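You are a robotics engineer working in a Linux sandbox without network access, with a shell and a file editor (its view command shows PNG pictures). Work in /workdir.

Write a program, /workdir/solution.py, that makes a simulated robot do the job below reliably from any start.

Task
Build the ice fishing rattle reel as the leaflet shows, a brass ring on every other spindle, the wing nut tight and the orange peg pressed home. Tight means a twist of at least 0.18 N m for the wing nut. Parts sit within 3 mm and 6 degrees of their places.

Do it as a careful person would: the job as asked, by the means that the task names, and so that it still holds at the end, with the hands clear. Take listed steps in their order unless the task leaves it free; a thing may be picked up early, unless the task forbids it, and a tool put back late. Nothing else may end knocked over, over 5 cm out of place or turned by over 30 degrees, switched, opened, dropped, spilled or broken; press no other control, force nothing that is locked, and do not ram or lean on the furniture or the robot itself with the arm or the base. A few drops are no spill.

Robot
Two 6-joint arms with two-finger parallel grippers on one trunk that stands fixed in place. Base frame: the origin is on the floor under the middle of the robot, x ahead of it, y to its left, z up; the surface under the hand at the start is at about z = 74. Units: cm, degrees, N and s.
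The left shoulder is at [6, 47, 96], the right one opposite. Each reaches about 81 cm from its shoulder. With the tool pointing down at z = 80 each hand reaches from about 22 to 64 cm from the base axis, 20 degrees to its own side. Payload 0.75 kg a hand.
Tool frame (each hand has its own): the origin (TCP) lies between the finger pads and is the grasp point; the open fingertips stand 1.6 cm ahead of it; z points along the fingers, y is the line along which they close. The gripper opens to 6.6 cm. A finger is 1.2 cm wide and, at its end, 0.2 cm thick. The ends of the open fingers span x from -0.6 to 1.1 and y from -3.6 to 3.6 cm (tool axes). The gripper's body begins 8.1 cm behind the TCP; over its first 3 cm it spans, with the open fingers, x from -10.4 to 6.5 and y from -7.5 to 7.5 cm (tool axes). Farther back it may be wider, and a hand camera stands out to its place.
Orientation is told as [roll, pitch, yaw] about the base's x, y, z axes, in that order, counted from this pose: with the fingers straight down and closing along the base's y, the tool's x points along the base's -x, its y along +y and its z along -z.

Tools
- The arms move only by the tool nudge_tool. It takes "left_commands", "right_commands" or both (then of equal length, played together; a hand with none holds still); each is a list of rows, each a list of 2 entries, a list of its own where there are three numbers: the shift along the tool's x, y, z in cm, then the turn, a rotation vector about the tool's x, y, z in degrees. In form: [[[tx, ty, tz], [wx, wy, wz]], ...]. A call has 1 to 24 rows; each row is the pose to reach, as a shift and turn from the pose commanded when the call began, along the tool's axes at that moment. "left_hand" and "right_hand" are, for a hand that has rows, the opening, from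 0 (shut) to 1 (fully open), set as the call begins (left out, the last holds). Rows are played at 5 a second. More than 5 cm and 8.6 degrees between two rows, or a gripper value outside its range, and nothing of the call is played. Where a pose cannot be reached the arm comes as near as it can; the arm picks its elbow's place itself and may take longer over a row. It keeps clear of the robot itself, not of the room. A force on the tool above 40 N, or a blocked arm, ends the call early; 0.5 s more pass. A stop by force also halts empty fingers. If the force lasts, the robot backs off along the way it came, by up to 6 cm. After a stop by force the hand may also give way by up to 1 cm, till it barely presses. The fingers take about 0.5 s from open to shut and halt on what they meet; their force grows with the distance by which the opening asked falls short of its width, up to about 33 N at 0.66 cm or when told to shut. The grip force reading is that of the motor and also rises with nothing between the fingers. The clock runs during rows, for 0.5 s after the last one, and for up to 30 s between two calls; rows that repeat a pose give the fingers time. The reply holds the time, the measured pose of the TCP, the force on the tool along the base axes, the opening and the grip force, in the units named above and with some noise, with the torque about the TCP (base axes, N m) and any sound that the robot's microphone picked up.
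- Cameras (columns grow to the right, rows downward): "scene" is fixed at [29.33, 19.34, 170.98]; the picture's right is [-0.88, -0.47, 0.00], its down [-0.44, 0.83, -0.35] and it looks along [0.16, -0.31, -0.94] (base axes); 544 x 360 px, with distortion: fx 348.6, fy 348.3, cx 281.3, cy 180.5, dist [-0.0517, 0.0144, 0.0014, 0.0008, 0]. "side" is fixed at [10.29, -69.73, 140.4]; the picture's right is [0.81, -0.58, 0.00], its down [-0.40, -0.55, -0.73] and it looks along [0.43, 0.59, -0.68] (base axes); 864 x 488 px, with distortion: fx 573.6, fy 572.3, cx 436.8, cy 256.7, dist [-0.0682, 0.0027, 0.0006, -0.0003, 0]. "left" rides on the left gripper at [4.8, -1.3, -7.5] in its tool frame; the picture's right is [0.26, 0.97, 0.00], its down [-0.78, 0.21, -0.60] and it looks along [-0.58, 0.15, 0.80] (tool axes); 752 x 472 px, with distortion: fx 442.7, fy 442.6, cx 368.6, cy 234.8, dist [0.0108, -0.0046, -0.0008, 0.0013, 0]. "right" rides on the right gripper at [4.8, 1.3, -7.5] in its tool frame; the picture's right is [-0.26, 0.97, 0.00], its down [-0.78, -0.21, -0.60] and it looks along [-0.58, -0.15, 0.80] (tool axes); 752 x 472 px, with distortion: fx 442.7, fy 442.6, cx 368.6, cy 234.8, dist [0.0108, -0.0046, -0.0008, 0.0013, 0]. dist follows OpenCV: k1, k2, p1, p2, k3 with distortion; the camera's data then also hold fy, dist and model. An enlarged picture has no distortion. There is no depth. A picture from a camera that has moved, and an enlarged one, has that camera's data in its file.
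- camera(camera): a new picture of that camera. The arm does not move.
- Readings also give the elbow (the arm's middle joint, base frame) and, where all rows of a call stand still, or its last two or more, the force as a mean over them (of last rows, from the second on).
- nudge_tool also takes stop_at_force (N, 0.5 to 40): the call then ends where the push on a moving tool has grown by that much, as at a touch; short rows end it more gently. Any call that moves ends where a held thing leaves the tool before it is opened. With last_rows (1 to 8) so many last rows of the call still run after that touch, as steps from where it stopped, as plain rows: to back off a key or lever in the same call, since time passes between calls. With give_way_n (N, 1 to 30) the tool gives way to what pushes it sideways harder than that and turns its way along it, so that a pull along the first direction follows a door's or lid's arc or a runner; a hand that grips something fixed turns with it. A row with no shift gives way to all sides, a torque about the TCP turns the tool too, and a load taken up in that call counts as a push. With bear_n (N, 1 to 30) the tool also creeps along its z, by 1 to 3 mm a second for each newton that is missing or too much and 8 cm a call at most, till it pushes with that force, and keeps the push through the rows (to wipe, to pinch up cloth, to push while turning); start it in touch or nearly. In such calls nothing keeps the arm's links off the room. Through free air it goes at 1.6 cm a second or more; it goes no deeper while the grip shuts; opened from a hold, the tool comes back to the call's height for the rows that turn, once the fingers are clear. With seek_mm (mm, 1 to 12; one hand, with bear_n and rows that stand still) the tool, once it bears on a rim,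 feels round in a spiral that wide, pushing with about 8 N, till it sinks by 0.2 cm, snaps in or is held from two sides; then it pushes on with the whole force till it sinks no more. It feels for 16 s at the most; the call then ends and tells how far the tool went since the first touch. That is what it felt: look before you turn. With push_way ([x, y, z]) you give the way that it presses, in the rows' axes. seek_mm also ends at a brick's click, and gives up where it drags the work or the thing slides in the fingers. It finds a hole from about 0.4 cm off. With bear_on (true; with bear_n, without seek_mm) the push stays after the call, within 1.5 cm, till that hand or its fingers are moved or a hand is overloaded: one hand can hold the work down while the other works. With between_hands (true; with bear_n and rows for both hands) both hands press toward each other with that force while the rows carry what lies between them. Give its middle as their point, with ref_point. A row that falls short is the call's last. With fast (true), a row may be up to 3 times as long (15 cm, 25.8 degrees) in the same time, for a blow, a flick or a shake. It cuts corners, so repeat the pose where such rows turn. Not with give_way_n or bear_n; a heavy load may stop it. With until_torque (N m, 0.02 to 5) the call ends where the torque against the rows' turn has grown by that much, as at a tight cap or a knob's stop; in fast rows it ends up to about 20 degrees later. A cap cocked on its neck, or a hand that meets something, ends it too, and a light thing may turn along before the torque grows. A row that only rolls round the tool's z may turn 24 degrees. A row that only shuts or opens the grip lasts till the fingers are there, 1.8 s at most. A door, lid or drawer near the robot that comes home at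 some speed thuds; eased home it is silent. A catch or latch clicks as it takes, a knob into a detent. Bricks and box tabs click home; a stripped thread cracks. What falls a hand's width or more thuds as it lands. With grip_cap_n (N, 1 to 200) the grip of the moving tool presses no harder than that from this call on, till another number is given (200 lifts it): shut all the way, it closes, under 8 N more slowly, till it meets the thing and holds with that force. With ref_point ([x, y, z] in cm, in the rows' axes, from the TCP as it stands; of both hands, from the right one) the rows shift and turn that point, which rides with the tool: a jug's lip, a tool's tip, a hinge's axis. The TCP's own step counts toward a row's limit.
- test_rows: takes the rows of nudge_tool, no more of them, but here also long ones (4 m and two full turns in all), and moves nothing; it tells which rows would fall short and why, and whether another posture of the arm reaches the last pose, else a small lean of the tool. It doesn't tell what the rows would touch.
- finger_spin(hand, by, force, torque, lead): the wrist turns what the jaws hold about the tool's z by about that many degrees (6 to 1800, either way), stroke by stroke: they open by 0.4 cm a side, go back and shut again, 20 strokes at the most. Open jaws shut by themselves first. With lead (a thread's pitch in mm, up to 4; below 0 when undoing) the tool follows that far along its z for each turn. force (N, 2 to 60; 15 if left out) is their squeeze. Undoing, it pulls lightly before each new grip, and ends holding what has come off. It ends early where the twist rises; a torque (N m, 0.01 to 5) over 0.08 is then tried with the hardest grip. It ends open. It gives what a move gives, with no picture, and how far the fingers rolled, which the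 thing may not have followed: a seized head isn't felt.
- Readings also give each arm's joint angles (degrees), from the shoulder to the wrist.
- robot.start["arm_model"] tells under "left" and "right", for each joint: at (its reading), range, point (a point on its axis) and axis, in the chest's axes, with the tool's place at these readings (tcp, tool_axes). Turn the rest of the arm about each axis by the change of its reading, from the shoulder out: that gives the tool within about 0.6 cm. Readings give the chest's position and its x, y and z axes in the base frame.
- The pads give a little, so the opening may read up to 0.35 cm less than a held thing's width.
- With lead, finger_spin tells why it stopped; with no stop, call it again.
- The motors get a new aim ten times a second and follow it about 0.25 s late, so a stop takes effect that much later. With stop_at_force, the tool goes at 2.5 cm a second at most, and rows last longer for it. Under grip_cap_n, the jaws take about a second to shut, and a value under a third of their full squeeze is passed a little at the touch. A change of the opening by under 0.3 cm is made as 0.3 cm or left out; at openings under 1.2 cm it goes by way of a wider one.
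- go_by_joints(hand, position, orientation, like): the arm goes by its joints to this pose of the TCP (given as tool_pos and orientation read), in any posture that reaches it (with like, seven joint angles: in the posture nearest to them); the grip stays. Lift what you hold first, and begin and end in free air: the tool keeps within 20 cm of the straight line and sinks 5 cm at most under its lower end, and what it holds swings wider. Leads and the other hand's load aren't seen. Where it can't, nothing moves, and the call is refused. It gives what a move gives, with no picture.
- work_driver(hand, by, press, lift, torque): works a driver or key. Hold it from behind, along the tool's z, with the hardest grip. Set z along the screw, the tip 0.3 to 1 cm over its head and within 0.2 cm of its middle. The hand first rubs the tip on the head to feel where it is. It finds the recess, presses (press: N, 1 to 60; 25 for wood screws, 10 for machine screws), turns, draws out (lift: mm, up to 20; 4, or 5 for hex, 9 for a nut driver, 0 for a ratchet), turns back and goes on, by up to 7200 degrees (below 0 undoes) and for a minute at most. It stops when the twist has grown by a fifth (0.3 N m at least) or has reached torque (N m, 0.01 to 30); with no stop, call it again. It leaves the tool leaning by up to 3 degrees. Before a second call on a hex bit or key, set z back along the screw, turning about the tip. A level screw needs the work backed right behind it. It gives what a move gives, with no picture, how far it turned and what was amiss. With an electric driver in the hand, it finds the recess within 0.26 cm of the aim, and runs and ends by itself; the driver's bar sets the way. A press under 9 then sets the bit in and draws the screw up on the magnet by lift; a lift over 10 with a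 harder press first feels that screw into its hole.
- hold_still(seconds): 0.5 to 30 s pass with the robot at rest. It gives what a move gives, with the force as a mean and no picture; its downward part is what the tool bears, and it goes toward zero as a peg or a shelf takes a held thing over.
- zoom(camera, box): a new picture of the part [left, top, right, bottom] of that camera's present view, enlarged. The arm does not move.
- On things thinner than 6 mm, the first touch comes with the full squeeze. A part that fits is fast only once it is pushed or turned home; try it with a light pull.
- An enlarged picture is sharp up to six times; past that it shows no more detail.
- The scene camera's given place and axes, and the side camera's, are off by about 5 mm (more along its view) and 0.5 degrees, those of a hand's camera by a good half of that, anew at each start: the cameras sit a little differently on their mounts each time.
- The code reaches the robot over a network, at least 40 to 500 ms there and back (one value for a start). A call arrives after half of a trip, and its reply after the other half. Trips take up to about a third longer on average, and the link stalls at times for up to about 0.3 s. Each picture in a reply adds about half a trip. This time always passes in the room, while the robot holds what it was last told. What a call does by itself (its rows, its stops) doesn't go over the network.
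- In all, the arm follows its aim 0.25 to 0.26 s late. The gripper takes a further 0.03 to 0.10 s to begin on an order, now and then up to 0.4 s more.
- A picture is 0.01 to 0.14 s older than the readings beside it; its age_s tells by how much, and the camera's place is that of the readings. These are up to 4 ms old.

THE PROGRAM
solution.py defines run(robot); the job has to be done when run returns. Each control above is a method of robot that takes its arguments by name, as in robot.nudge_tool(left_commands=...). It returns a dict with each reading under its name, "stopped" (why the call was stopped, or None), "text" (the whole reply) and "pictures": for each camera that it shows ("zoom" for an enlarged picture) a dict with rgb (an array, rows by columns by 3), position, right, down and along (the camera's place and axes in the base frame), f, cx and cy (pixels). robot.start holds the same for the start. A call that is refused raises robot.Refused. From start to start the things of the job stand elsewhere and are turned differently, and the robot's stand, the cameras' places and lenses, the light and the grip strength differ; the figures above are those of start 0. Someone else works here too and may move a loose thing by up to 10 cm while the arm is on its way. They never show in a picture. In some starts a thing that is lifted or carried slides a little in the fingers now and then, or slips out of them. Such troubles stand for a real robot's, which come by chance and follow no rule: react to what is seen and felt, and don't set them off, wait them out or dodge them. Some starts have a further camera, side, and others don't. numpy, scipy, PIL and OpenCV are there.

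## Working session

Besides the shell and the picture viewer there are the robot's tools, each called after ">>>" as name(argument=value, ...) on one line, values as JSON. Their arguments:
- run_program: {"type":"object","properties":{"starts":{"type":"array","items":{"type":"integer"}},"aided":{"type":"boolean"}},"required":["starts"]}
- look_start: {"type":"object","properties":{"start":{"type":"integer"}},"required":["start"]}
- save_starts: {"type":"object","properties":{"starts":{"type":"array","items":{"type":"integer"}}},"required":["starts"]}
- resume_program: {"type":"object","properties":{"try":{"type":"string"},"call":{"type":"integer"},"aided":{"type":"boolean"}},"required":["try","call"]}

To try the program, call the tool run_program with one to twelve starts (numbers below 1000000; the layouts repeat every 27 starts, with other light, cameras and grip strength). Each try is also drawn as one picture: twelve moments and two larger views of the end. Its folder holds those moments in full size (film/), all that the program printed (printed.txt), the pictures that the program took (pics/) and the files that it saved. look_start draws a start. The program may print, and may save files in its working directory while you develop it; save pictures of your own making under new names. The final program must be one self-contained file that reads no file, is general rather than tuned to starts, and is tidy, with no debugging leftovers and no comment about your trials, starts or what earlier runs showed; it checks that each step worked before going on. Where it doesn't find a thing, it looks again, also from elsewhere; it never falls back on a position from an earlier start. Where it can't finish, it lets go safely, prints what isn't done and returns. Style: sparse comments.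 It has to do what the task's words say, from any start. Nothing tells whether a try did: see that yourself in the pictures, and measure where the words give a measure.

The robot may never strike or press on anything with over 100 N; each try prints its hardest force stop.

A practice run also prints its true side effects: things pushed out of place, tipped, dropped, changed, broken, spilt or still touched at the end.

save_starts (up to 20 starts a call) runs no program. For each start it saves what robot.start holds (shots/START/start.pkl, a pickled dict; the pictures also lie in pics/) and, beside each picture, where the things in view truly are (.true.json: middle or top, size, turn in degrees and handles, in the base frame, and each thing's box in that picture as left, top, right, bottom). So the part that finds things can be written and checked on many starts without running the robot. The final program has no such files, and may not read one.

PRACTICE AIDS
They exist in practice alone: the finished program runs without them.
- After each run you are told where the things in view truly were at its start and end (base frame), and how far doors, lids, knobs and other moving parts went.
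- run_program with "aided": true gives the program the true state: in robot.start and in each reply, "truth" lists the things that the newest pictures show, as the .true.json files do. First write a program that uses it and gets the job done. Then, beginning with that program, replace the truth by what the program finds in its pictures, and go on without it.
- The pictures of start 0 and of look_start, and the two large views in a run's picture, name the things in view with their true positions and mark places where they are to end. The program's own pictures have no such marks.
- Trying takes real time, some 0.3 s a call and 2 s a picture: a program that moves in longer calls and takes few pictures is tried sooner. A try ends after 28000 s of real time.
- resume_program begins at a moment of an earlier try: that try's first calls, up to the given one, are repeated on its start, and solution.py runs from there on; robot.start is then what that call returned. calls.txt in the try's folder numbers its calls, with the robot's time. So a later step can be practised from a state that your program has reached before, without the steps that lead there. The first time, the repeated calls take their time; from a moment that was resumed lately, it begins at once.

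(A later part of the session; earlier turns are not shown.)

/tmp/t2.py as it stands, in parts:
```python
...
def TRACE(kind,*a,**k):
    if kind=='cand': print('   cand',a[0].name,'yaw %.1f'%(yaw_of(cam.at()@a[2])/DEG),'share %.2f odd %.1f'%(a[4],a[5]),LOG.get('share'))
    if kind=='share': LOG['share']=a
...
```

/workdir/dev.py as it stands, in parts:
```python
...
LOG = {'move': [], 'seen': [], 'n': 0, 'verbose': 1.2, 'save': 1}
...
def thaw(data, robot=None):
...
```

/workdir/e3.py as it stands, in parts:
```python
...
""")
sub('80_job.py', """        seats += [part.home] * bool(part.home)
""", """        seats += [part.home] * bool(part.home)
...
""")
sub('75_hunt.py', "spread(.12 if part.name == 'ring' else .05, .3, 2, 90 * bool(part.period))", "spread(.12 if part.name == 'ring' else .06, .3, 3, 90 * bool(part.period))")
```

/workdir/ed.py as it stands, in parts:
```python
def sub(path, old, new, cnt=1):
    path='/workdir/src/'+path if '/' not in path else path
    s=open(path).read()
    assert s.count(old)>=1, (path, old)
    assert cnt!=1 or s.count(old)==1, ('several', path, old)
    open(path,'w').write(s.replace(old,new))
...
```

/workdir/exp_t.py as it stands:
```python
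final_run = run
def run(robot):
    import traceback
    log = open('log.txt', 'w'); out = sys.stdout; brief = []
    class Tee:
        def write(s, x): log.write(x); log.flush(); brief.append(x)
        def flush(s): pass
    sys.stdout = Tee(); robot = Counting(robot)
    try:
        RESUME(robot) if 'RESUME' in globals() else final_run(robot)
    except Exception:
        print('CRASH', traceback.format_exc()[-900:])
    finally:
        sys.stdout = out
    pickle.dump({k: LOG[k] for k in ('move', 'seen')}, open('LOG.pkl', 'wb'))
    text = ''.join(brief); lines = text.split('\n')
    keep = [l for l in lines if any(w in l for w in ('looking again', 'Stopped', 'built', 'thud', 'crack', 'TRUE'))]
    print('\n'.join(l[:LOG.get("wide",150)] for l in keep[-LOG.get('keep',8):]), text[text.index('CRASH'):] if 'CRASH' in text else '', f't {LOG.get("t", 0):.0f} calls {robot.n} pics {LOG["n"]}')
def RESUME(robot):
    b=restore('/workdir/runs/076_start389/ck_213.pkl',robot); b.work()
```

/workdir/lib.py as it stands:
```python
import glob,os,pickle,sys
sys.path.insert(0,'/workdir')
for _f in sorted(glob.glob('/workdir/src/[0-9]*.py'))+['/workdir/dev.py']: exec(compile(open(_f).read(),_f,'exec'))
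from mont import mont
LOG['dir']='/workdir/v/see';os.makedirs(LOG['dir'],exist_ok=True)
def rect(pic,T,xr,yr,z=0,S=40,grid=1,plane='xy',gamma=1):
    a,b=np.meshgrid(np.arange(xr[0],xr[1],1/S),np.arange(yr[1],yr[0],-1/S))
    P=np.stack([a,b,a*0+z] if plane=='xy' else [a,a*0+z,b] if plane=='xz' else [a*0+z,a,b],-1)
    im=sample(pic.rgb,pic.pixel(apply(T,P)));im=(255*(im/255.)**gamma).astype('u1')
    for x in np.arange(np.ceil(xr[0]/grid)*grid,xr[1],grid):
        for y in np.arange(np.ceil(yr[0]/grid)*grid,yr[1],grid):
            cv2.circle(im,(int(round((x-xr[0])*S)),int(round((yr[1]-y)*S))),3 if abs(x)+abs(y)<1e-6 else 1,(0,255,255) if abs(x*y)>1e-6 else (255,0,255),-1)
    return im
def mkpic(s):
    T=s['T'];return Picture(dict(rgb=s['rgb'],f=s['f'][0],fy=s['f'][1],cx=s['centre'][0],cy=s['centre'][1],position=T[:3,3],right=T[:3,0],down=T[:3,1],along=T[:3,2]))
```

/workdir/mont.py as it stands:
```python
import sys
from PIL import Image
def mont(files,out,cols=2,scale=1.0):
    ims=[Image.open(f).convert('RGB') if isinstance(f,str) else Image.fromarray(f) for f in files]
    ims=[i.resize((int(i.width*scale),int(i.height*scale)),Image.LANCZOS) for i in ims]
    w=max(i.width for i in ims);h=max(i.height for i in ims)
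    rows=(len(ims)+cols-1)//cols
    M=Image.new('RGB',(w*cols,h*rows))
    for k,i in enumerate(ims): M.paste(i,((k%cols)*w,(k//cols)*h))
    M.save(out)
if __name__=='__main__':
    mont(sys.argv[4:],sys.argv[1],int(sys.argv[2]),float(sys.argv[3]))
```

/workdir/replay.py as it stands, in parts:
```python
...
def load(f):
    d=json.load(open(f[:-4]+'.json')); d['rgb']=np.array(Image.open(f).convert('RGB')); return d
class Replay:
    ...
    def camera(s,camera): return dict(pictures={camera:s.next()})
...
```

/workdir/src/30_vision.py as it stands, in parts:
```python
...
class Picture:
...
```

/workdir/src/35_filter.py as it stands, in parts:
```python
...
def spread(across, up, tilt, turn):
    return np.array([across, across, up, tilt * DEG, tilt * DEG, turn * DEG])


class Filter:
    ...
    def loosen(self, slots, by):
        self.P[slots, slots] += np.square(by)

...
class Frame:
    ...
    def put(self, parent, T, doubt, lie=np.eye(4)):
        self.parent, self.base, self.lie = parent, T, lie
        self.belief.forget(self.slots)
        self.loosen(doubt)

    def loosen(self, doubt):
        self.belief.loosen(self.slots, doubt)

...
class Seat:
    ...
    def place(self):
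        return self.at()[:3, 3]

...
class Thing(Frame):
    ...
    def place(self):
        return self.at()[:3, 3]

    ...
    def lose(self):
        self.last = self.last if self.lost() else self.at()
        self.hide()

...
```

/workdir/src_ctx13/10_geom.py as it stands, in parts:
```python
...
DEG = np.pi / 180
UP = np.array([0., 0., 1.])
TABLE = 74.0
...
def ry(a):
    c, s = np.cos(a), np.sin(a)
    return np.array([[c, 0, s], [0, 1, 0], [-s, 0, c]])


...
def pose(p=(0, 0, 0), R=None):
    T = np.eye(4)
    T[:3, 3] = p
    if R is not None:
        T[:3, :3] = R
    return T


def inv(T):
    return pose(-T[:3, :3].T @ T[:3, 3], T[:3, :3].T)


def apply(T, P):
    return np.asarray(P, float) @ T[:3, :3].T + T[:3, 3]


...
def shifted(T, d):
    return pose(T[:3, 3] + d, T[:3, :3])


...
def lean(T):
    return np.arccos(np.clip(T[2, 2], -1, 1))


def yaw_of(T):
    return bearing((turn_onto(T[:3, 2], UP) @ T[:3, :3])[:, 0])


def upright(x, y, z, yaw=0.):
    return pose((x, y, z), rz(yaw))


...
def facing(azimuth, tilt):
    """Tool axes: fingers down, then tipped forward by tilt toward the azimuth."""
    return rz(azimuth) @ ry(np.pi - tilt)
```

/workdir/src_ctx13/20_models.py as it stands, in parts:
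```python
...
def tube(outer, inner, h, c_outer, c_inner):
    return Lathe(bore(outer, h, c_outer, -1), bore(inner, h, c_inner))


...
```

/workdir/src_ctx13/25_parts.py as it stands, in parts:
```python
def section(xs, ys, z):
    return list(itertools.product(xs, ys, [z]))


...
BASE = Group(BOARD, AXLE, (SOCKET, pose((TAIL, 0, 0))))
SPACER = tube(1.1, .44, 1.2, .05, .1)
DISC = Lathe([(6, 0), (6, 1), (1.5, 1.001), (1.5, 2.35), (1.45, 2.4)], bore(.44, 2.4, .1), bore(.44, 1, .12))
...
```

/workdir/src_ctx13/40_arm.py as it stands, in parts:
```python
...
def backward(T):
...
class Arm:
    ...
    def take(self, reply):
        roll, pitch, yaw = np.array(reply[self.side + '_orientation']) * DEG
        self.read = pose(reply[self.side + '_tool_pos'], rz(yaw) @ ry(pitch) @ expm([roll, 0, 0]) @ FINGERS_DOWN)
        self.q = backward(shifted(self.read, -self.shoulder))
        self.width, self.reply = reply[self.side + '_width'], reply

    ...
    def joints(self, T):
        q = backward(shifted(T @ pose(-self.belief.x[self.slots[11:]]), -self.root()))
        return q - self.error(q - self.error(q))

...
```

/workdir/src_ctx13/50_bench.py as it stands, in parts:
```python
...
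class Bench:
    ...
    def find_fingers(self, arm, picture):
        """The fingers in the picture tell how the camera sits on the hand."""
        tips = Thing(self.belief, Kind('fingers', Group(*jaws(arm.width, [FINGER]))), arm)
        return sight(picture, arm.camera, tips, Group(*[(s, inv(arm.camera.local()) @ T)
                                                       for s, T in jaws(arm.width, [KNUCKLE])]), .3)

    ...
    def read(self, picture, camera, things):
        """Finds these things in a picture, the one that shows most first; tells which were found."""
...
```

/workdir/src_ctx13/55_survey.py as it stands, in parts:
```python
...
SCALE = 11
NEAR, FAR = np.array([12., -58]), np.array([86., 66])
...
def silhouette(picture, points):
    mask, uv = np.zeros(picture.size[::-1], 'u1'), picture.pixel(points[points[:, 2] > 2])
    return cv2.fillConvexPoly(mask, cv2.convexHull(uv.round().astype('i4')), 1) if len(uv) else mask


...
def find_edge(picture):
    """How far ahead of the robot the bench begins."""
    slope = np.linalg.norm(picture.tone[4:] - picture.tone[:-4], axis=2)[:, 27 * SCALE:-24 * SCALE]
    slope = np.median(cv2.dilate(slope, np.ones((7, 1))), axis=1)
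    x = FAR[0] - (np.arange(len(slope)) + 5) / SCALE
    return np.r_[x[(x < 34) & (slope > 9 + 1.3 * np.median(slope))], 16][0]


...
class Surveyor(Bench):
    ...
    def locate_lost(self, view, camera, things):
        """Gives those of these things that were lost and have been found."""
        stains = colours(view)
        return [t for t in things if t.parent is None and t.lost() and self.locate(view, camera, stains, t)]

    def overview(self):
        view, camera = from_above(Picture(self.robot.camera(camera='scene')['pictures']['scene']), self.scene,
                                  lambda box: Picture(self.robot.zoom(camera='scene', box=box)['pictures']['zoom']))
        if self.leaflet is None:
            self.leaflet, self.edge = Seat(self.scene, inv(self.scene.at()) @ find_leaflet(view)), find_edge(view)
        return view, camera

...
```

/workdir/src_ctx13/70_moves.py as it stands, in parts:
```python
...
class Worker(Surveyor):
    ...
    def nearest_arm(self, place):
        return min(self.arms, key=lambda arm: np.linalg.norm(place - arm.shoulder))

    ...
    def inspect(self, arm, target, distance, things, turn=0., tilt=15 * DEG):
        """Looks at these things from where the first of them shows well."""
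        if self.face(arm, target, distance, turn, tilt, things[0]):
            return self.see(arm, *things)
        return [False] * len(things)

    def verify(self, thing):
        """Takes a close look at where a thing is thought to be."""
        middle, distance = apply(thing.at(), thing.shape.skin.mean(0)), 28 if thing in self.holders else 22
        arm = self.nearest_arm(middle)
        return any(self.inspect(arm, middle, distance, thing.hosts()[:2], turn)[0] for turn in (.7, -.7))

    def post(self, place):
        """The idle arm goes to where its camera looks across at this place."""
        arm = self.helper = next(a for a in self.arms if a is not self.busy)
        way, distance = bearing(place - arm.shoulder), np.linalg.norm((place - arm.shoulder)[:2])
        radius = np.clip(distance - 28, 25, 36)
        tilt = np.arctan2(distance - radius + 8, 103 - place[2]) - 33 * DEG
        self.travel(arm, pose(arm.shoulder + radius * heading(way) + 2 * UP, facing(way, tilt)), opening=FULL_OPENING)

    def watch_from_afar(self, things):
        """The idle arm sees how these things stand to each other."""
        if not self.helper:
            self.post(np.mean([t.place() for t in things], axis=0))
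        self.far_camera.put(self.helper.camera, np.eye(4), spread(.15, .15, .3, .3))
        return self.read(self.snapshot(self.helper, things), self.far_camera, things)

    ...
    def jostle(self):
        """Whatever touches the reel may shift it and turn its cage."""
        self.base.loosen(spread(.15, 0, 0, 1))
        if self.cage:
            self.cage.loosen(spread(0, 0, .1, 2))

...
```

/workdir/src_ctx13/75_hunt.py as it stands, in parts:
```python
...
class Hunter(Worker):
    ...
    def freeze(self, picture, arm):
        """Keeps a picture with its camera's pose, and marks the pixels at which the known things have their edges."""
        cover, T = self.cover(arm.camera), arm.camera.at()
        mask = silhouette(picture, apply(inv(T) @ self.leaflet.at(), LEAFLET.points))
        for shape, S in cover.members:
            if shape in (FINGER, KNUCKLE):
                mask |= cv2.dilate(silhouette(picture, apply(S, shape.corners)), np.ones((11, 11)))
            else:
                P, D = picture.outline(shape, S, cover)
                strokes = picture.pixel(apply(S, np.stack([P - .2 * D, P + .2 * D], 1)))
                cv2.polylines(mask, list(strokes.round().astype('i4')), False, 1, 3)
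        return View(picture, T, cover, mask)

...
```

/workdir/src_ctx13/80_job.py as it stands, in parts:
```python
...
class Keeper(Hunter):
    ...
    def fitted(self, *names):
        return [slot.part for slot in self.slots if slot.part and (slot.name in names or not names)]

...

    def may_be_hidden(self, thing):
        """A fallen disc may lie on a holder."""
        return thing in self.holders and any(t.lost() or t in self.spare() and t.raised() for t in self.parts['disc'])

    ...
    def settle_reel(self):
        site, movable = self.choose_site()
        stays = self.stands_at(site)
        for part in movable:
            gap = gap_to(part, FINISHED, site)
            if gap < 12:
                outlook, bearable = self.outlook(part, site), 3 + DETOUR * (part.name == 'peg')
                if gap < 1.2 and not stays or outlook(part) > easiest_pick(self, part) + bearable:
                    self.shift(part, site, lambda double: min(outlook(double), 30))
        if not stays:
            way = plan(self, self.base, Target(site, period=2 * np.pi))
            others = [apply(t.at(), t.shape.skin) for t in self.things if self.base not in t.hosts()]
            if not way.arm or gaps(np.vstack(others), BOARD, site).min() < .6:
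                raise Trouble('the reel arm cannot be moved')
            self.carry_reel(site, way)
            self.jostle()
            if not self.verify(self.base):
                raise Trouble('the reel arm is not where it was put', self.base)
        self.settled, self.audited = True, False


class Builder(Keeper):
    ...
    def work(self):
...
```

```bash
cd /workdir; cat > /tmp/t7.py <<'E'
import sys
sys.path.insert(0,'/workdir')
from replay import *
views=pickle.load(open('/tmp/views.pkl','rb'))
def prof(rgb,q):
    tone=cv2.GaussianBlur(20*np.sqrt(rgb.astype('f4')+8),(0,0),.7)
    s=np.linalg.norm(tone[4:]-tone[:-4],axis=2)[:,27*SCALE:-24*SCALE]
    s=np.percentile(cv2.dilate(s,np.ones((7,1))),q,axis=1)
    return FAR[0]-(np.arange(len(s))+5)/SCALE,s
for q in (50,30):
    x,s=prof(views[412],q); m=(x<34)
    print(q,'thr',9+1.3*np.median(s)); print([(round(a,1),round(float(c))) for a,c in zip(x[m][::4],s[m][::4])])
for q in (50,40,30,25):
    out={}
    for n,rgb in views.items():
        x,s=prof(rgb,q); e=np.r_[x[(x<34)&(s>9+1.3*np.median(s))],16][0]; out[n]=e
    if q==50: ref=out
    print(q,[(n,round(ref[n],1),round(e,1)) for n,e in out.items() if abs(e-ref[n])>.6])
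E
python /tmp/t7.py | sed 's/np.float64//g'
```

```text
50 thr 14.104686
[((33.9), 3), ((33.5), 3), ((33.2), 3), ((32.8), 3), ((32.5), 4), ((32.1), 4), ((31.7), 4), ((31.4), 6), ((31.0), 6), ((30.6), 6), ((30.3), 5), ((29.9), 4), ((29.5), 6), ((29.2), 8), ((28.8), 16), ((28.5), 22), ((28.1), 20), ((27.7), 7), ((27.4), 8), ((27.0), 9), ((26.6), 7), ((26.3), 6), ((25.9), 6), ((25.5), 9), ((25.2), 10), ((24.8), 7), ((24.5), 4), ((24.1), 4), ((23.7), 4), ((23.4), 4), ((23.0), 4), ((22.6), 3), ((22.3), 3), ((21.9), 3), ((21.5), 5), ((21.2), 11), ((20.8), 12), ((20.5), 13), ((20.1), 15), ((19.7), 17), ((19.4), 17), ((19.0), 15), ((18.6), 12), ((18.3), 11), ((17.9), 2), ((17.5), 2), ((17.2), 2), ((16.8), 2), ((16.5), 2), ((16.1), 2), ((15.7), 2), ((15.4), 2), ((15.0), 2), ((14.6), 2), ((14.3), 2), ((13.9), 2), ((13.5), 2), ((13.2), 2), ((12.8), 2), ((12.5), 2), ((12.1), 2)]
30 thr 11.984591
[((33.9), 2), ((33.5), 2), ((33.2), 2), ((32.8), 2), ((32.5), 3), ((32.1), 3), ((31.7), 3), ((31.4), 3), ((31.0), 4), ((30.6), 3), ((30.3), 3), ((29.9), 3), ((29.5), 3), ((29.2), 3), ((28.8), 6), ((28.5), 7), ((28.1), 6), ((27.7), 3), ((27.4), 3), ((27.0), 3), ((26.6), 3), ((26.3), 3), ((25.9), 3), ((25.5), 4), ((25.2), 3), ((24.8), 3), ((24.5), 2), ((24.1), 2), ((23.7), 2), ((23.4), 2), ((23.0), 2), ((22.6), 2), ((22.3), 2), ((21.9), 2), ((21.5), 4), ((21.2), 10), ((20.8), 12), ((20.5), 13), ((20.1), 14), ((19.7), 16), ((19.4), 16), ((19.0), 14), ((18.6), 11), ((18.3), 8), ((17.9), 2), ((17.5), 2), ((17.2), 2), ((16.8), 2), ((16.5), 2), ((16.1), 2), ((15.7), 2), ((15.4), 2), ((15.0), 2), ((14.6), 2), ((14.3), 2), ((13.9), 2), ((13.5), 2), ((13.2), 2), ((12.8), 2), ((12.5), 2), ((12.1), 1)]
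50 []
40 [(399, (19.3), (20.0))]
30 [(399, (19.3), (20.0)), (412, (28.8), (20.6))]
25 [(363, (19.7), (20.5)), (399, (19.3), (20.1)), (412, (28.8), (20.6))]
```

```bash
cd /workdir; cat > /tmp/e4.py <<'E'
from ed import *
sub('55_survey.py', "slope = np.median(cv2.dilate(slope, np.ones((7, 1))), axis=1)", "slope = np.percentile(cv2.dilate(slope, np.ones((7, 1))), 30, axis=1)")
E
PYTHONPATH=/workdir python /tmp/e4.py; cd runs/078_start408/pics; ls *.png | sort -n | tr '\n' ' ' | sed 's/.png//g; s/_zoom/z/g; s/_left/L/g; s/_right/R/g; s/_scene/_SCENE/g'
```

```text
000L 000R 000_SCENE 000_side 006_SCENE 007z 008z 009z 010z 011z 012z 013z 014z 017z 019z 024z 027z 030z 036L 038L 046L 049z 055z 069z 075z 082L 083z 094z 096z 102z 111z 115z 121R 123z 131z 133z 140z 143z 151R 153z 159z 165z 167z 173R 180z 182z 187z 194z 196z 202z 210z 214z 219z 228z 231z 237z 245z 249z 255z 264z 267z 270z 276L 277z 286z 288z 294z 301z 303z 309z 318z 320z 324z 328_SCENE 329z 330z 331z 332z 333z 334z 335z 336z 338L 340L 343L 348z 351z 354_SCENE 355z 356z 357z 358z 359z 360z 361z 362z 364z 366z 370z 375z 378L 380L 383L 388z 391z 394_SCENE 395z 396z 397z 398z 399z 400z 401z 402z 404z 406z 410z 414z 418L 420L 423L 428z 431z 434_SCENE 435z 436z 437z 438z 439z 440z 441z 442z 444z 446z 450z 454z 457L 460L 463L 469z 474z 485_SCENE 486z 487z 488z 489z 490z 491z 492z 493z 495z 497z 501z 505z 508L 510L 514L 518z 521z 524_SCENE 525z 526z 527z 528z 529z 530z 531z 532z 534z 536z 540z 544z 547L 549L 552L 556z 562z 567z 572z 578z 581z 588R 593R 598z 602z 617L 632L 646L 661L 667L 683L 696L 703R 705z 708z 714R 716z 728R 
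```

```bash
cd /workdir; python mont.py v/m.jpg 4 0.6 runs/078_start408/pics/{303_zoom,309_zoom,318_zoom,320_zoom,324_zoom,338_left,340_left,343_left,348_zoom,351_zoom,364_zoom,388_zoom,469_zoom,518_zoom,556_zoom,562_zoom}.png
```

```text
(no output)
```

View /workdir/v/m.jpg

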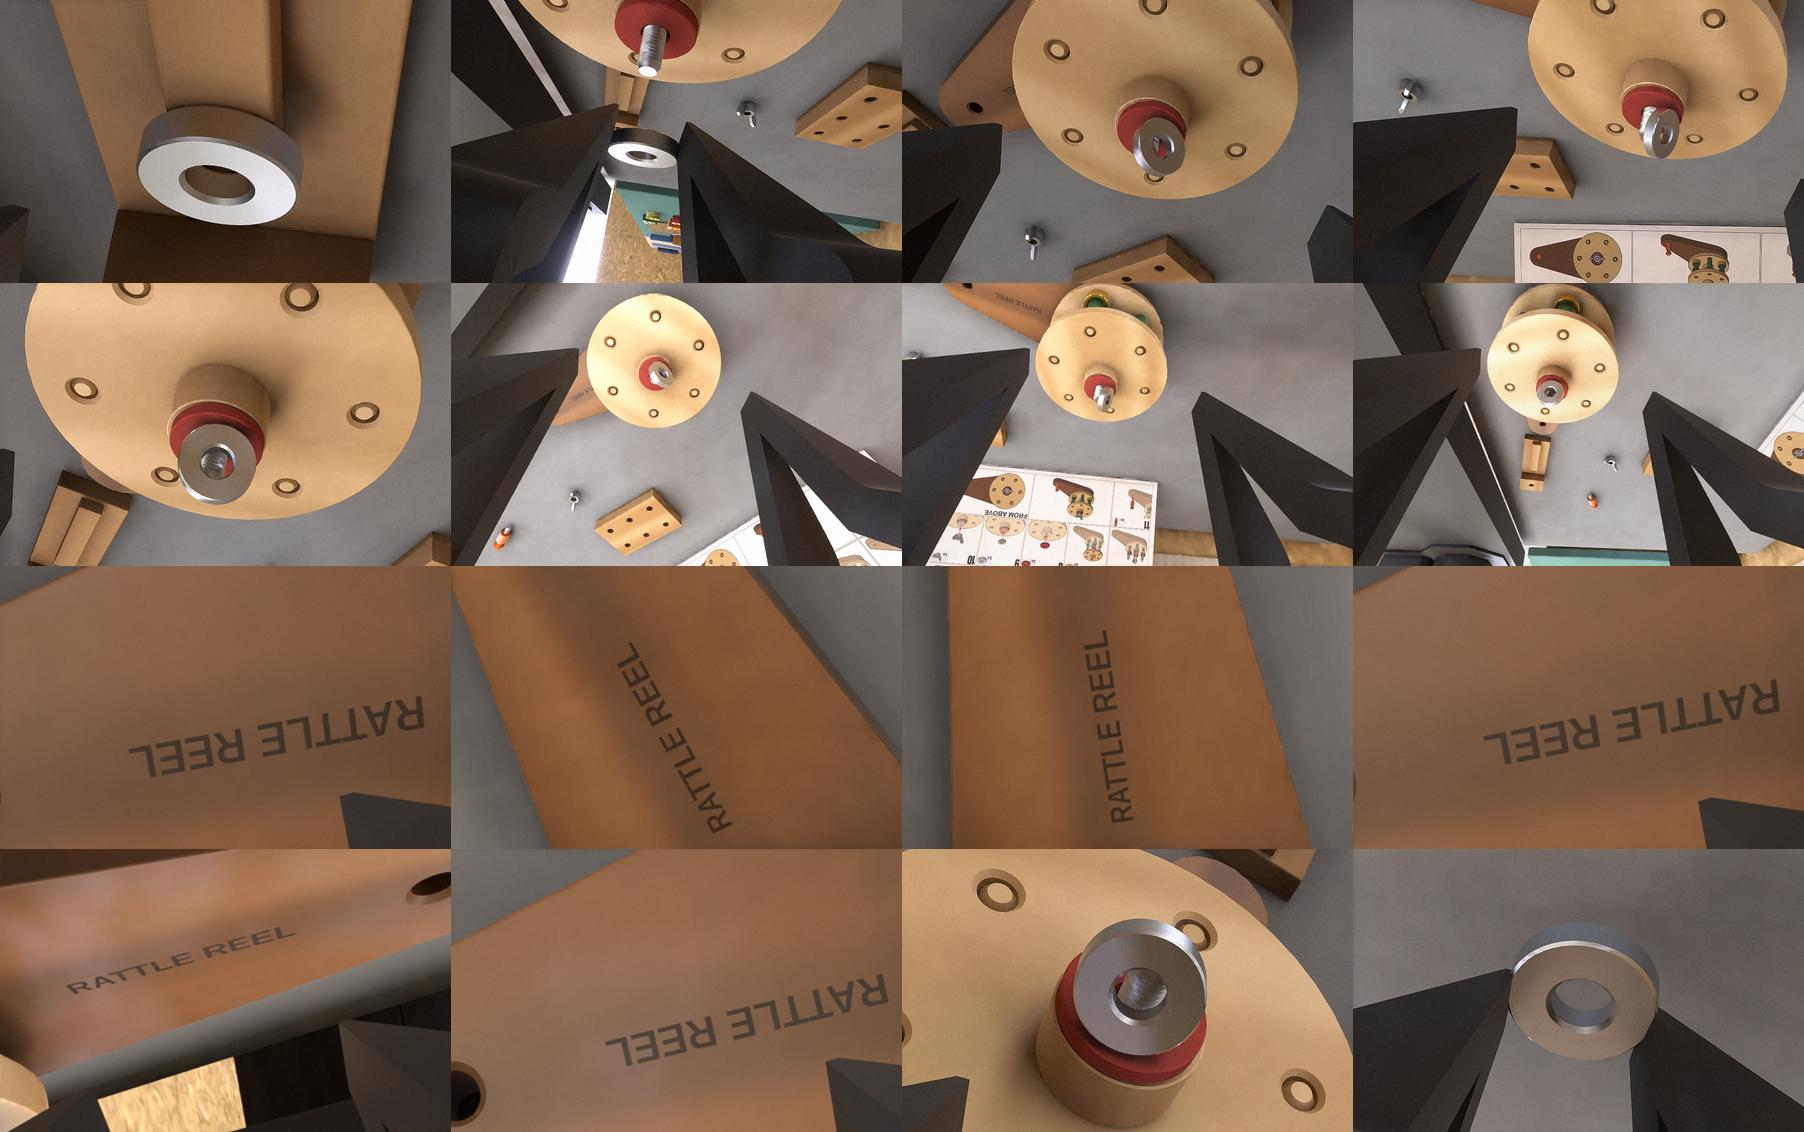

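```bash
cd /workdir; cat > /tmp/t8.py <<'E'
import sys
sys.path.insert(0,'/workdir')
from replay import *
import lib
LOG['verbose']=0; LOG['save']=0
b,=thaw(pickle.load(open('/tmp/b413.pkl','rb')))
arm=b.arms[0]; b.find_fingers(arm,arm.first)
Bench.read=plain_read
def at(n,w):
    p=Picture(load(f'runs/078_start413/pics/{n}.png')); arm.q=backward(shifted(p.T@inv(arm.mount),-arm.shoulder)); arm.width=w; return p
for n in ('024_zoom','027_zoom'):
    p=at(n,6.6); b.read(p,arm.camera,[b.base])
cv2.imwrite('v/m.jpg',rect(p,inv(arm.camera.at())@b.base.at(),(3,17),(-3,3),2,80)[...,::-1])
p=at('030_zoom',6.6); b.read(p,arm.camera,[b.base])
data=freeze((b,)); pickle.dump(data,open('/workdir/b413.pkl','wb'))
LOG['verbose']=1.3
for yaw,d in ((-90,(.8,.6,5,12)),(-111,(.8,.6,5,5))):
  for n in ('049_left','052_left'):
    b,=thaw(data); arm=b.arms[0]
    b.base.put(None,upright(37.5,5,TABLE,yaw*DEG),spread(.5,.02,.1,20 if yaw==-90 else 3))
    p=at(n,6.6); print(n,yaw,b.read(p,arm.camera,[b.base]))
    b.base.loosen(spread(*d)); t=time.time()
    print(b.read(p,arm.camera,[b.base]),b.base.place(),yaw_of(b.base.at())/DEG,lean(b.base.at())/DEG,time.time()-t)
LOG['verbose']=1.5
for k in (1,2,3):
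    b,=thaw(data); b.robot=Replay('078',413,k)
    for a in b.arms: a.q=a.joints(pose([26,52*a.sign,102],facing(20*DEG*a.sign,0)))
    b.base.lose(); v,c=b.overview(); print(b.locate_lost(v,c,[b.base]),b.base.place(),yaw_of(b.base.at())/DEG)
E
python /tmp/t8.py | cut -c1-200
```

```text
  [5] MISS reel arm share 0.41 odd 0.8
  [5] MISS reel arm share 0.40 odd 1.4
049_left -90 [np.False_]
  [5] seen reel arm share 0.89 odd 3.7 [0.89 0.11 0.42] [-0.48 -6.62 -2.6 ]
[np.True_] [37.34  4.16 74.41] -110.66329139703886 6.626777177472687 2.5998175144195557
  [6] MISS reel arm share 0.35 odd 1.6
  [6] MISS reel arm share 0.38 odd 1.2
052_left -90 [np.False_]
  [6] MISS reel arm share 0.45 odd 6.4
  [6] MISS reel arm share 0.44 odd 7.5
[np.False_] [37.5  5.  74. ] -90.0 0.0 5.923076391220093
  [7] MISS reel arm share 0.40 odd 0.3
  [7] MISS reel arm share 0.40 odd 1.1
049_left -111 [np.False_]
  [7] seen reel arm share 0.89 odd 3.6 [0.9  0.1  0.42] [-0.48 -6.62 -2.61]
[np.True_] [37.34  4.16 74.41] -110.66194293708864 6.624722304779659 0.855449914932251
  [8] MISS reel arm share 0.35 odd 1.1
  [8] MISS reel arm share 0.39 odd 0.5
052_left -111 [np.False_]
  [8] MISS reel arm share 0.44 odd 6.0
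  [8] MISS reel arm share 0.44 odd 6.5
[np.False_] [37.5  5.  74. ] -111.0 0.0 3.3497869968414307
     reel arm [37.44  4.41] 0.99 0.56
  [-] seen reel arm share 0.55 odd 0.1 [ 0.   -0.    0.07] [-0.03 -0.01 -0.97]
  located reel arm 0.95
[<lib.Thing object at 0x7f1ce38c1190>] [37.28  4.33 74.  ] -111.71769624399876
  located reel arm 0.75
[] [0. 0. 0.] 0.0
  located reel arm 0.75
[] [0. 0. 0.] 0.0
```

View /workdir/v/m.jpg

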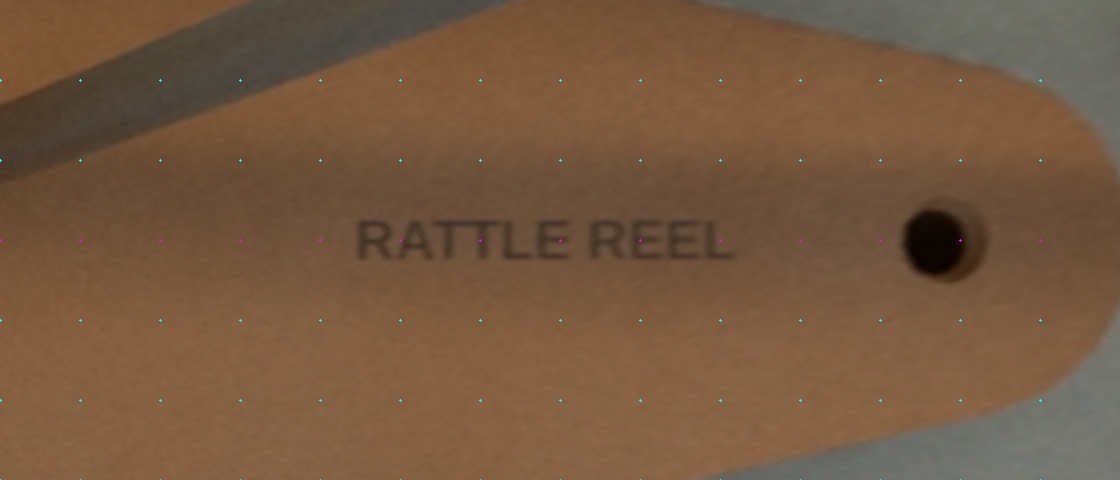

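```bash
cd /workdir; cat > /tmp/e5.py <<'E'
from ed import *
sub('25_parts.py', "SPACER = tube(", "LETTERING = np.array(section((7.3, 12.35), (-.38, .38), 2))\nSPACER = tube(")
sub('75_hunt.py', """LEAFLET.points))
        for shape, S""", """LEAFLET.points))
        mask |= silhouette(picture, apply(inv(T) @ self.base.at(), LETTERING))
        for shape, S""")
sub('80_job.py', '''    def may_be_hidden(self, thing):
''', '''    def verify(self, thing):
        return super().verify(thing) or thing is self.base and not self.settled and self.find_propped()

    def propped(self):
        return lean(self.base.at()) > 3.5 * DEG

    def find_propped(self):
        """Looks whether the reel arm has come to rest with its tail or its side on something."""
        T = upright(*self.base.place()[:2], TABLE, yaw_of(self.base.at()))
        middle = apply(T, [5, 0, 3])
        for turn in (0, .9, -.9):
            self.base.put(None, T @ pose(.5 * UP, ry(-5 * DEG)), spread(.8, .5, 4, 10))
            if self.inspect(self.nearest_arm(middle), middle, 28, [self.base], turn)[0] and self.propped():
                TRACE('note', '  PROPPED', self.base.place(), round(lean(self.base.at()) / DEG, 1))
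                return True
        self.base.put(None, T, spread(.6, .02, .1, 10))
        return False

    def may_be_hidden(self, thing):
''')
sub('80_job.py', "self.settled, self.audited = True, False", "self.settled, self.audited = not self.propped(), False")
E
PYTHONPATH=/workdir python /tmp/e5.py; grep -n "^def ry\|^def upright\|^def lean" -A3 src/10_geom.py; python -c "
import numpy as np
from lib import *
print(apply(pose(.5*UP,ry(-5*DEG)),[15,0,0]))"
cat exp_full.py > exp_t.py; cat >> exp_t.py <<'E'
def RESUME(robot):
    b,=thaw(pickle.load(open('/workdir/b413.pkl','rb')),robot); robot.n=39
    for arm in b.arms: arm.take(robot.start); arm.aim=None; arm.first=Picture(pickle.load(open('/workdir/shots/413/start.pkl','rb'))['pictures'][arm.side])
    b.find_fingers(b.arms[1],b.arms[1].first) if 0 else 0
    b.busy=b.arms[0]; b.surveyed=b.calibrated=True
    b.base.put(None,upright(37.5,5,TABLE,-90*DEG),spread(.5,.02,.1,20)); b.jostle()
    if not b.verify(b.base): b.surveyed,b.suspect=False,b.base; print('not verified')
    old=b.next_task
    b.next_task=lambda: None if b.fitted('spacer') else old()
    LOG['save']=1
    import types
    Builder.next_task=lambda s,f=Builder.next_task: None if s.fitted('spacer') else f(s)
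    del b.next_task
    b.work()
E
./mk.sh exp_t.py
```

```text
42:def ry(a):
43-    c, s = np.cos(a), np.sin(a)
44-    return np.array([[c, 0, s], [0, 1, 0], [-s, 0, c]])
45-
--
103:def lean(T):
104-    return np.arccos(np.clip(T[2, 2], -1, 1))
105-
106-
--
111:def upright(x, y, z, yaw=0.):
112-    return pose((x, y, z), rz(yaw))
113-
114-
[14.94  0.    1.81]
ok
```

>>> resume_program(try="078_start413", call=38)

```text
start 413: the program ran to its end; ended at 90 s after 0 calls; force stops 0; side effects: none; picture: runs/080_start413/film.png
truly, at the start (base frame, cm): reel arm middle [40.2, 5.5, 80.5], turned -90.0 degrees; nylon spacer middle [26.8, 12.4, 74.6], turned -106.0 degrees; reel disc middle [35.9, 27.8, 75.2], turned -69.0 degrees; reel disc middle [53.5, 19.4, 75.2], turned 88.0 degrees; hub sleeve middle [26.0, -3.9, 75.6], turned 133.0 degrees; cage spindle middle [49.8, -19.3, 78.5], turned -104.0 degrees; cage spindle middle [54.1, -20.4, 78.5], turned -104.0 degrees; cage spindle middle [48.8, -23.2, 78.5], turned -104.0 degrees; cage spindle middle [53.1, -24.3, 78.5], turned -104.0 degrees; cage spindle middle [47.8, -27.1, 78.5], turned -104.0 degrees; cage spindle middle [52.1, -28.2, 78.5], turned -104.0 degrees; rattle ring middle [41.3, -31.9, 74.6], turned -149.0 degrees; rattle ring middle [59.0, -4.9, 74.6], turned 168.0 degrees; rattle ring middle [36.1, -33.7, 74.6], turned 115.0 degrees; drag washer middle [30.4, -10.0, 76.2], turned -94.0 degrees; steel collar middle [30.1, -14.5, 76.2], turned -94.0 degrees
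truly, at the end (base frame, cm): reel arm middle [35.4, -0.7, 81.6], turned -111.0 degrees; nylon spacer middle [26.8, 12.4, 74.6], turned -106.0 degrees; reel disc middle [35.9, 27.8, 75.2], turned -69.0 degrees; reel disc middle [53.5, 19.4, 75.2], turned 88.0 degrees; hub sleeve middle [26.0, -3.9, 75.6], turned 133.0 degrees; cage spindle middle [49.8, -19.3, 78.5], turned -104.0 degrees; cage spindle middle [54.1, -20.4, 78.5], turned -104.0 degrees; cage spindle middle [48.8, -23.2, 78.5], turned -104.0 degrees; cage spindle middle [53.1, -24.3, 78.5], turned -104.0 degrees; cage spindle middle [47.8, -27.1, 78.5], turned -104.0 degrees; cage spindle middle [52.1, -28.2, 78.5], turned -104.0 degrees; rattle ring middle [41.3, -31.9, 74.6], turned -149.0 degrees; rattle ring middle [59.0, -4.9, 74.6], turned 168.0 degrees; rattle ring middle [36.1, -33.7, 74.6], turned 115.0 degrees; drag washer middle [30.3, -10.5, 76.2], turned -94.0 degrees; steel collar middle [30.1, -14.5, 76.2], turned -94.0 degrees
 CRASH Traceback (most recent call last):
  File "solution.py", line 2754, in run
    RESUME(robot) if 'RESUME' in globals() else final_run(robot)
    ~~~~~~^^^^^^^
  File "solution.py", line 2764, in RESUME
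    b,=thaw(pickle.load(open('/workdir/b413.pkl','rb')),robot); robot.n=39
       ~~~~^^^^^^^^^^^^^^^^^^^^^^^^^^^^^^^^^^^^^^^^^^^^^^^^^^^
  File "solution.py", line 2724, in thaw
    obj = U(io.BytesIO(data)).load()
ModuleNotFoundError: No module named 'replay'

 t 0 calls 0 pics 0
```

```bash
cd /workdir && ls && cat mk.sh && cat exp_t.py && cat final.py && ls src && wc -l src/*
```

```text
__pycache__
a1.py
a2.py
b413.pkl
c1.py
c2.py
c3.py
d1.py
d2.py
d3.py
d4.py
dev.py
e1.py
e2.py
e3.py
e4.py
e5.py
e6.py
e7.py
e8.py
ed.py
exp.py
exp_1to9.py
exp_drop.py
exp_e.py
exp_far.py
exp_fill.py
exp_full.py
exp_id.py
exp_nut.py
exp_nut2.py
exp_p.py
exp_roll.py
exp_slip.py
exp_stop.py
exp_t.py
exp_tail.py
exp_thin.py
exp_tmp.py
final.py
g1.py
g2.py
g3.py
g4.py
h1.py
h2.py
l1.py
l2.py
l3.py
l4.py
lay.py
lg.sh
lib.py
lint.py
m1.py
m2.py
m3.py
m4.py
m5.py
m6.py
m7.py
m8.py
m9.py
mfit.py
mk.sh
mkover.py
mont.py
over
p1.py
p2.py
p3.py
p4.py
pics
plot.py
redo.py
replay.py
runs
s1.py
s2.py
shots
showlog.py
showmoves.py
sim.py
slides.py
sol_078.py
solution.py
src
src_ctx10
src_ctx11
src_ctx12
src_ctx12a
src_ctx13
src_ctx4
src_ctx6
src_ctx8
src_ctx9
start0
t.py
t0.py
t1.py
t2.py
t3.py
t4.py
t5.py
t6.py
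t7.py
t8.py
tw.sh
v
#!/bin/bash
cd /workdir; cat src/[0-9]*.py dev.py ${1:-exp.py} > solution.py; python -m py_compile solution.py && echo ok
final_run = run
def run(robot):
    import traceback
    log = open('log.txt', 'w'); out = sys.stdout; brief = []
    class Tee:
        def write(s, x): log.write(x); log.flush(); brief.append(x)
        def flush(s): pass
    sys.stdout = Tee(); robot = Counting(robot)
    try:
        RESUME(robot) if 'RESUME' in globals() else final_run(robot)
    except Exception:
        print('CRASH', traceback.format_exc()[-900:])
    finally:
        sys.stdout = out
    pickle.dump({k: LOG[k] for k in ('move', 'seen')}, open('LOG.pkl', 'wb'))
    text = ''.join(brief); lines = text.split('\n')
    keep = [l for l in lines if any(w in l for w in ('looking again', 'Stopped', 'built', 'thud', 'crack', 'TRUE'))]
    print('\n'.join(l[:LOG.get("wide",150)] for l in keep[-LOG.get('keep',8):]), text[text.index('CRASH'):] if 'CRASH' in text else '', f't {LOG.get("t", 0):.0f} calls {robot.n} pics {LOG["n"]}')
def RESUME(robot):
    b,=thaw(pickle.load(open('/workdir/b413.pkl','rb')),robot); robot.n=39
    for arm in b.arms: arm.take(robot.start); arm.aim=None; arm.first=Picture(pickle.load(open('/workdir/shots/413/start.pkl','rb'))['pictures'][arm.side])
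    b.find_fingers(b.arms[1],b.arms[1].first) if 0 else 0
    b.busy=b.arms[0]; b.surveyed=b.calibrated=True
    b.base.put(None,upright(37.5,5,TABLE,-90*DEG),spread(.5,.02,.1,20)); b.jostle()
    if not b.verify(b.base): b.surveyed,b.suspect=False,b.base; print('not verified')
    old=b.next_task
    b.next_task=lambda: None if b.fitted('spacer') else old()
    LOG['save']=1
    import types
    Builder.next_task=lambda s,f=Builder.next_task: None if s.fitted('spacer') else f(s)
    del b.next_task
    b.work()
"""Builds the tidy file: src without the TRACE lines."""
import ast,glob,re,sys
text=''.join(open(f).read().rstrip('\n')+'\n\n\n' for f in sorted(glob.glob('/workdir/src/[0-9]*.py')))
lines=[l for l in text.split('\n') if not l.lstrip().startswith('TRACE(')]
text=re.sub(r'\n{4,}','\n\n\n','\n'.join(lines)).rstrip('\n')+'\n'
ast.parse(text)
assert 'TRACE' not in text and 'LOG' not in text
open(sys.argv[1] if len(sys.argv)>1 else '/workdir/solution.py','w').write(text)
print(text.count('\n'),'lines; longest',max(map(len,text.split('\n'))))
10_geom.py
20_models.py
25_parts.py
30_vision.py
35_filter.py
40_arm.py
50_bench.py
55_survey.py
60_plan.py
70_moves.py
75_hunt.py
80_job.py
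90_run.py
kin0.py
vis0.py
   123 src/10_geom.py
   155 src/20_models.py
    81 src/25_parts.py
   147 src/30_vision.py
   184 src/35_filter.py
   228 src/40_arm.py
    97 src/50_bench.py
   212 src/55_survey.py
   285 src/60_plan.py
   331 src/70_moves.py
   172 src/75_hunt.py
   562 src/80_job.py
    13 src/90_run.py
    93 src/kin0.py
   105 src/vis0.py
  2788 total
```

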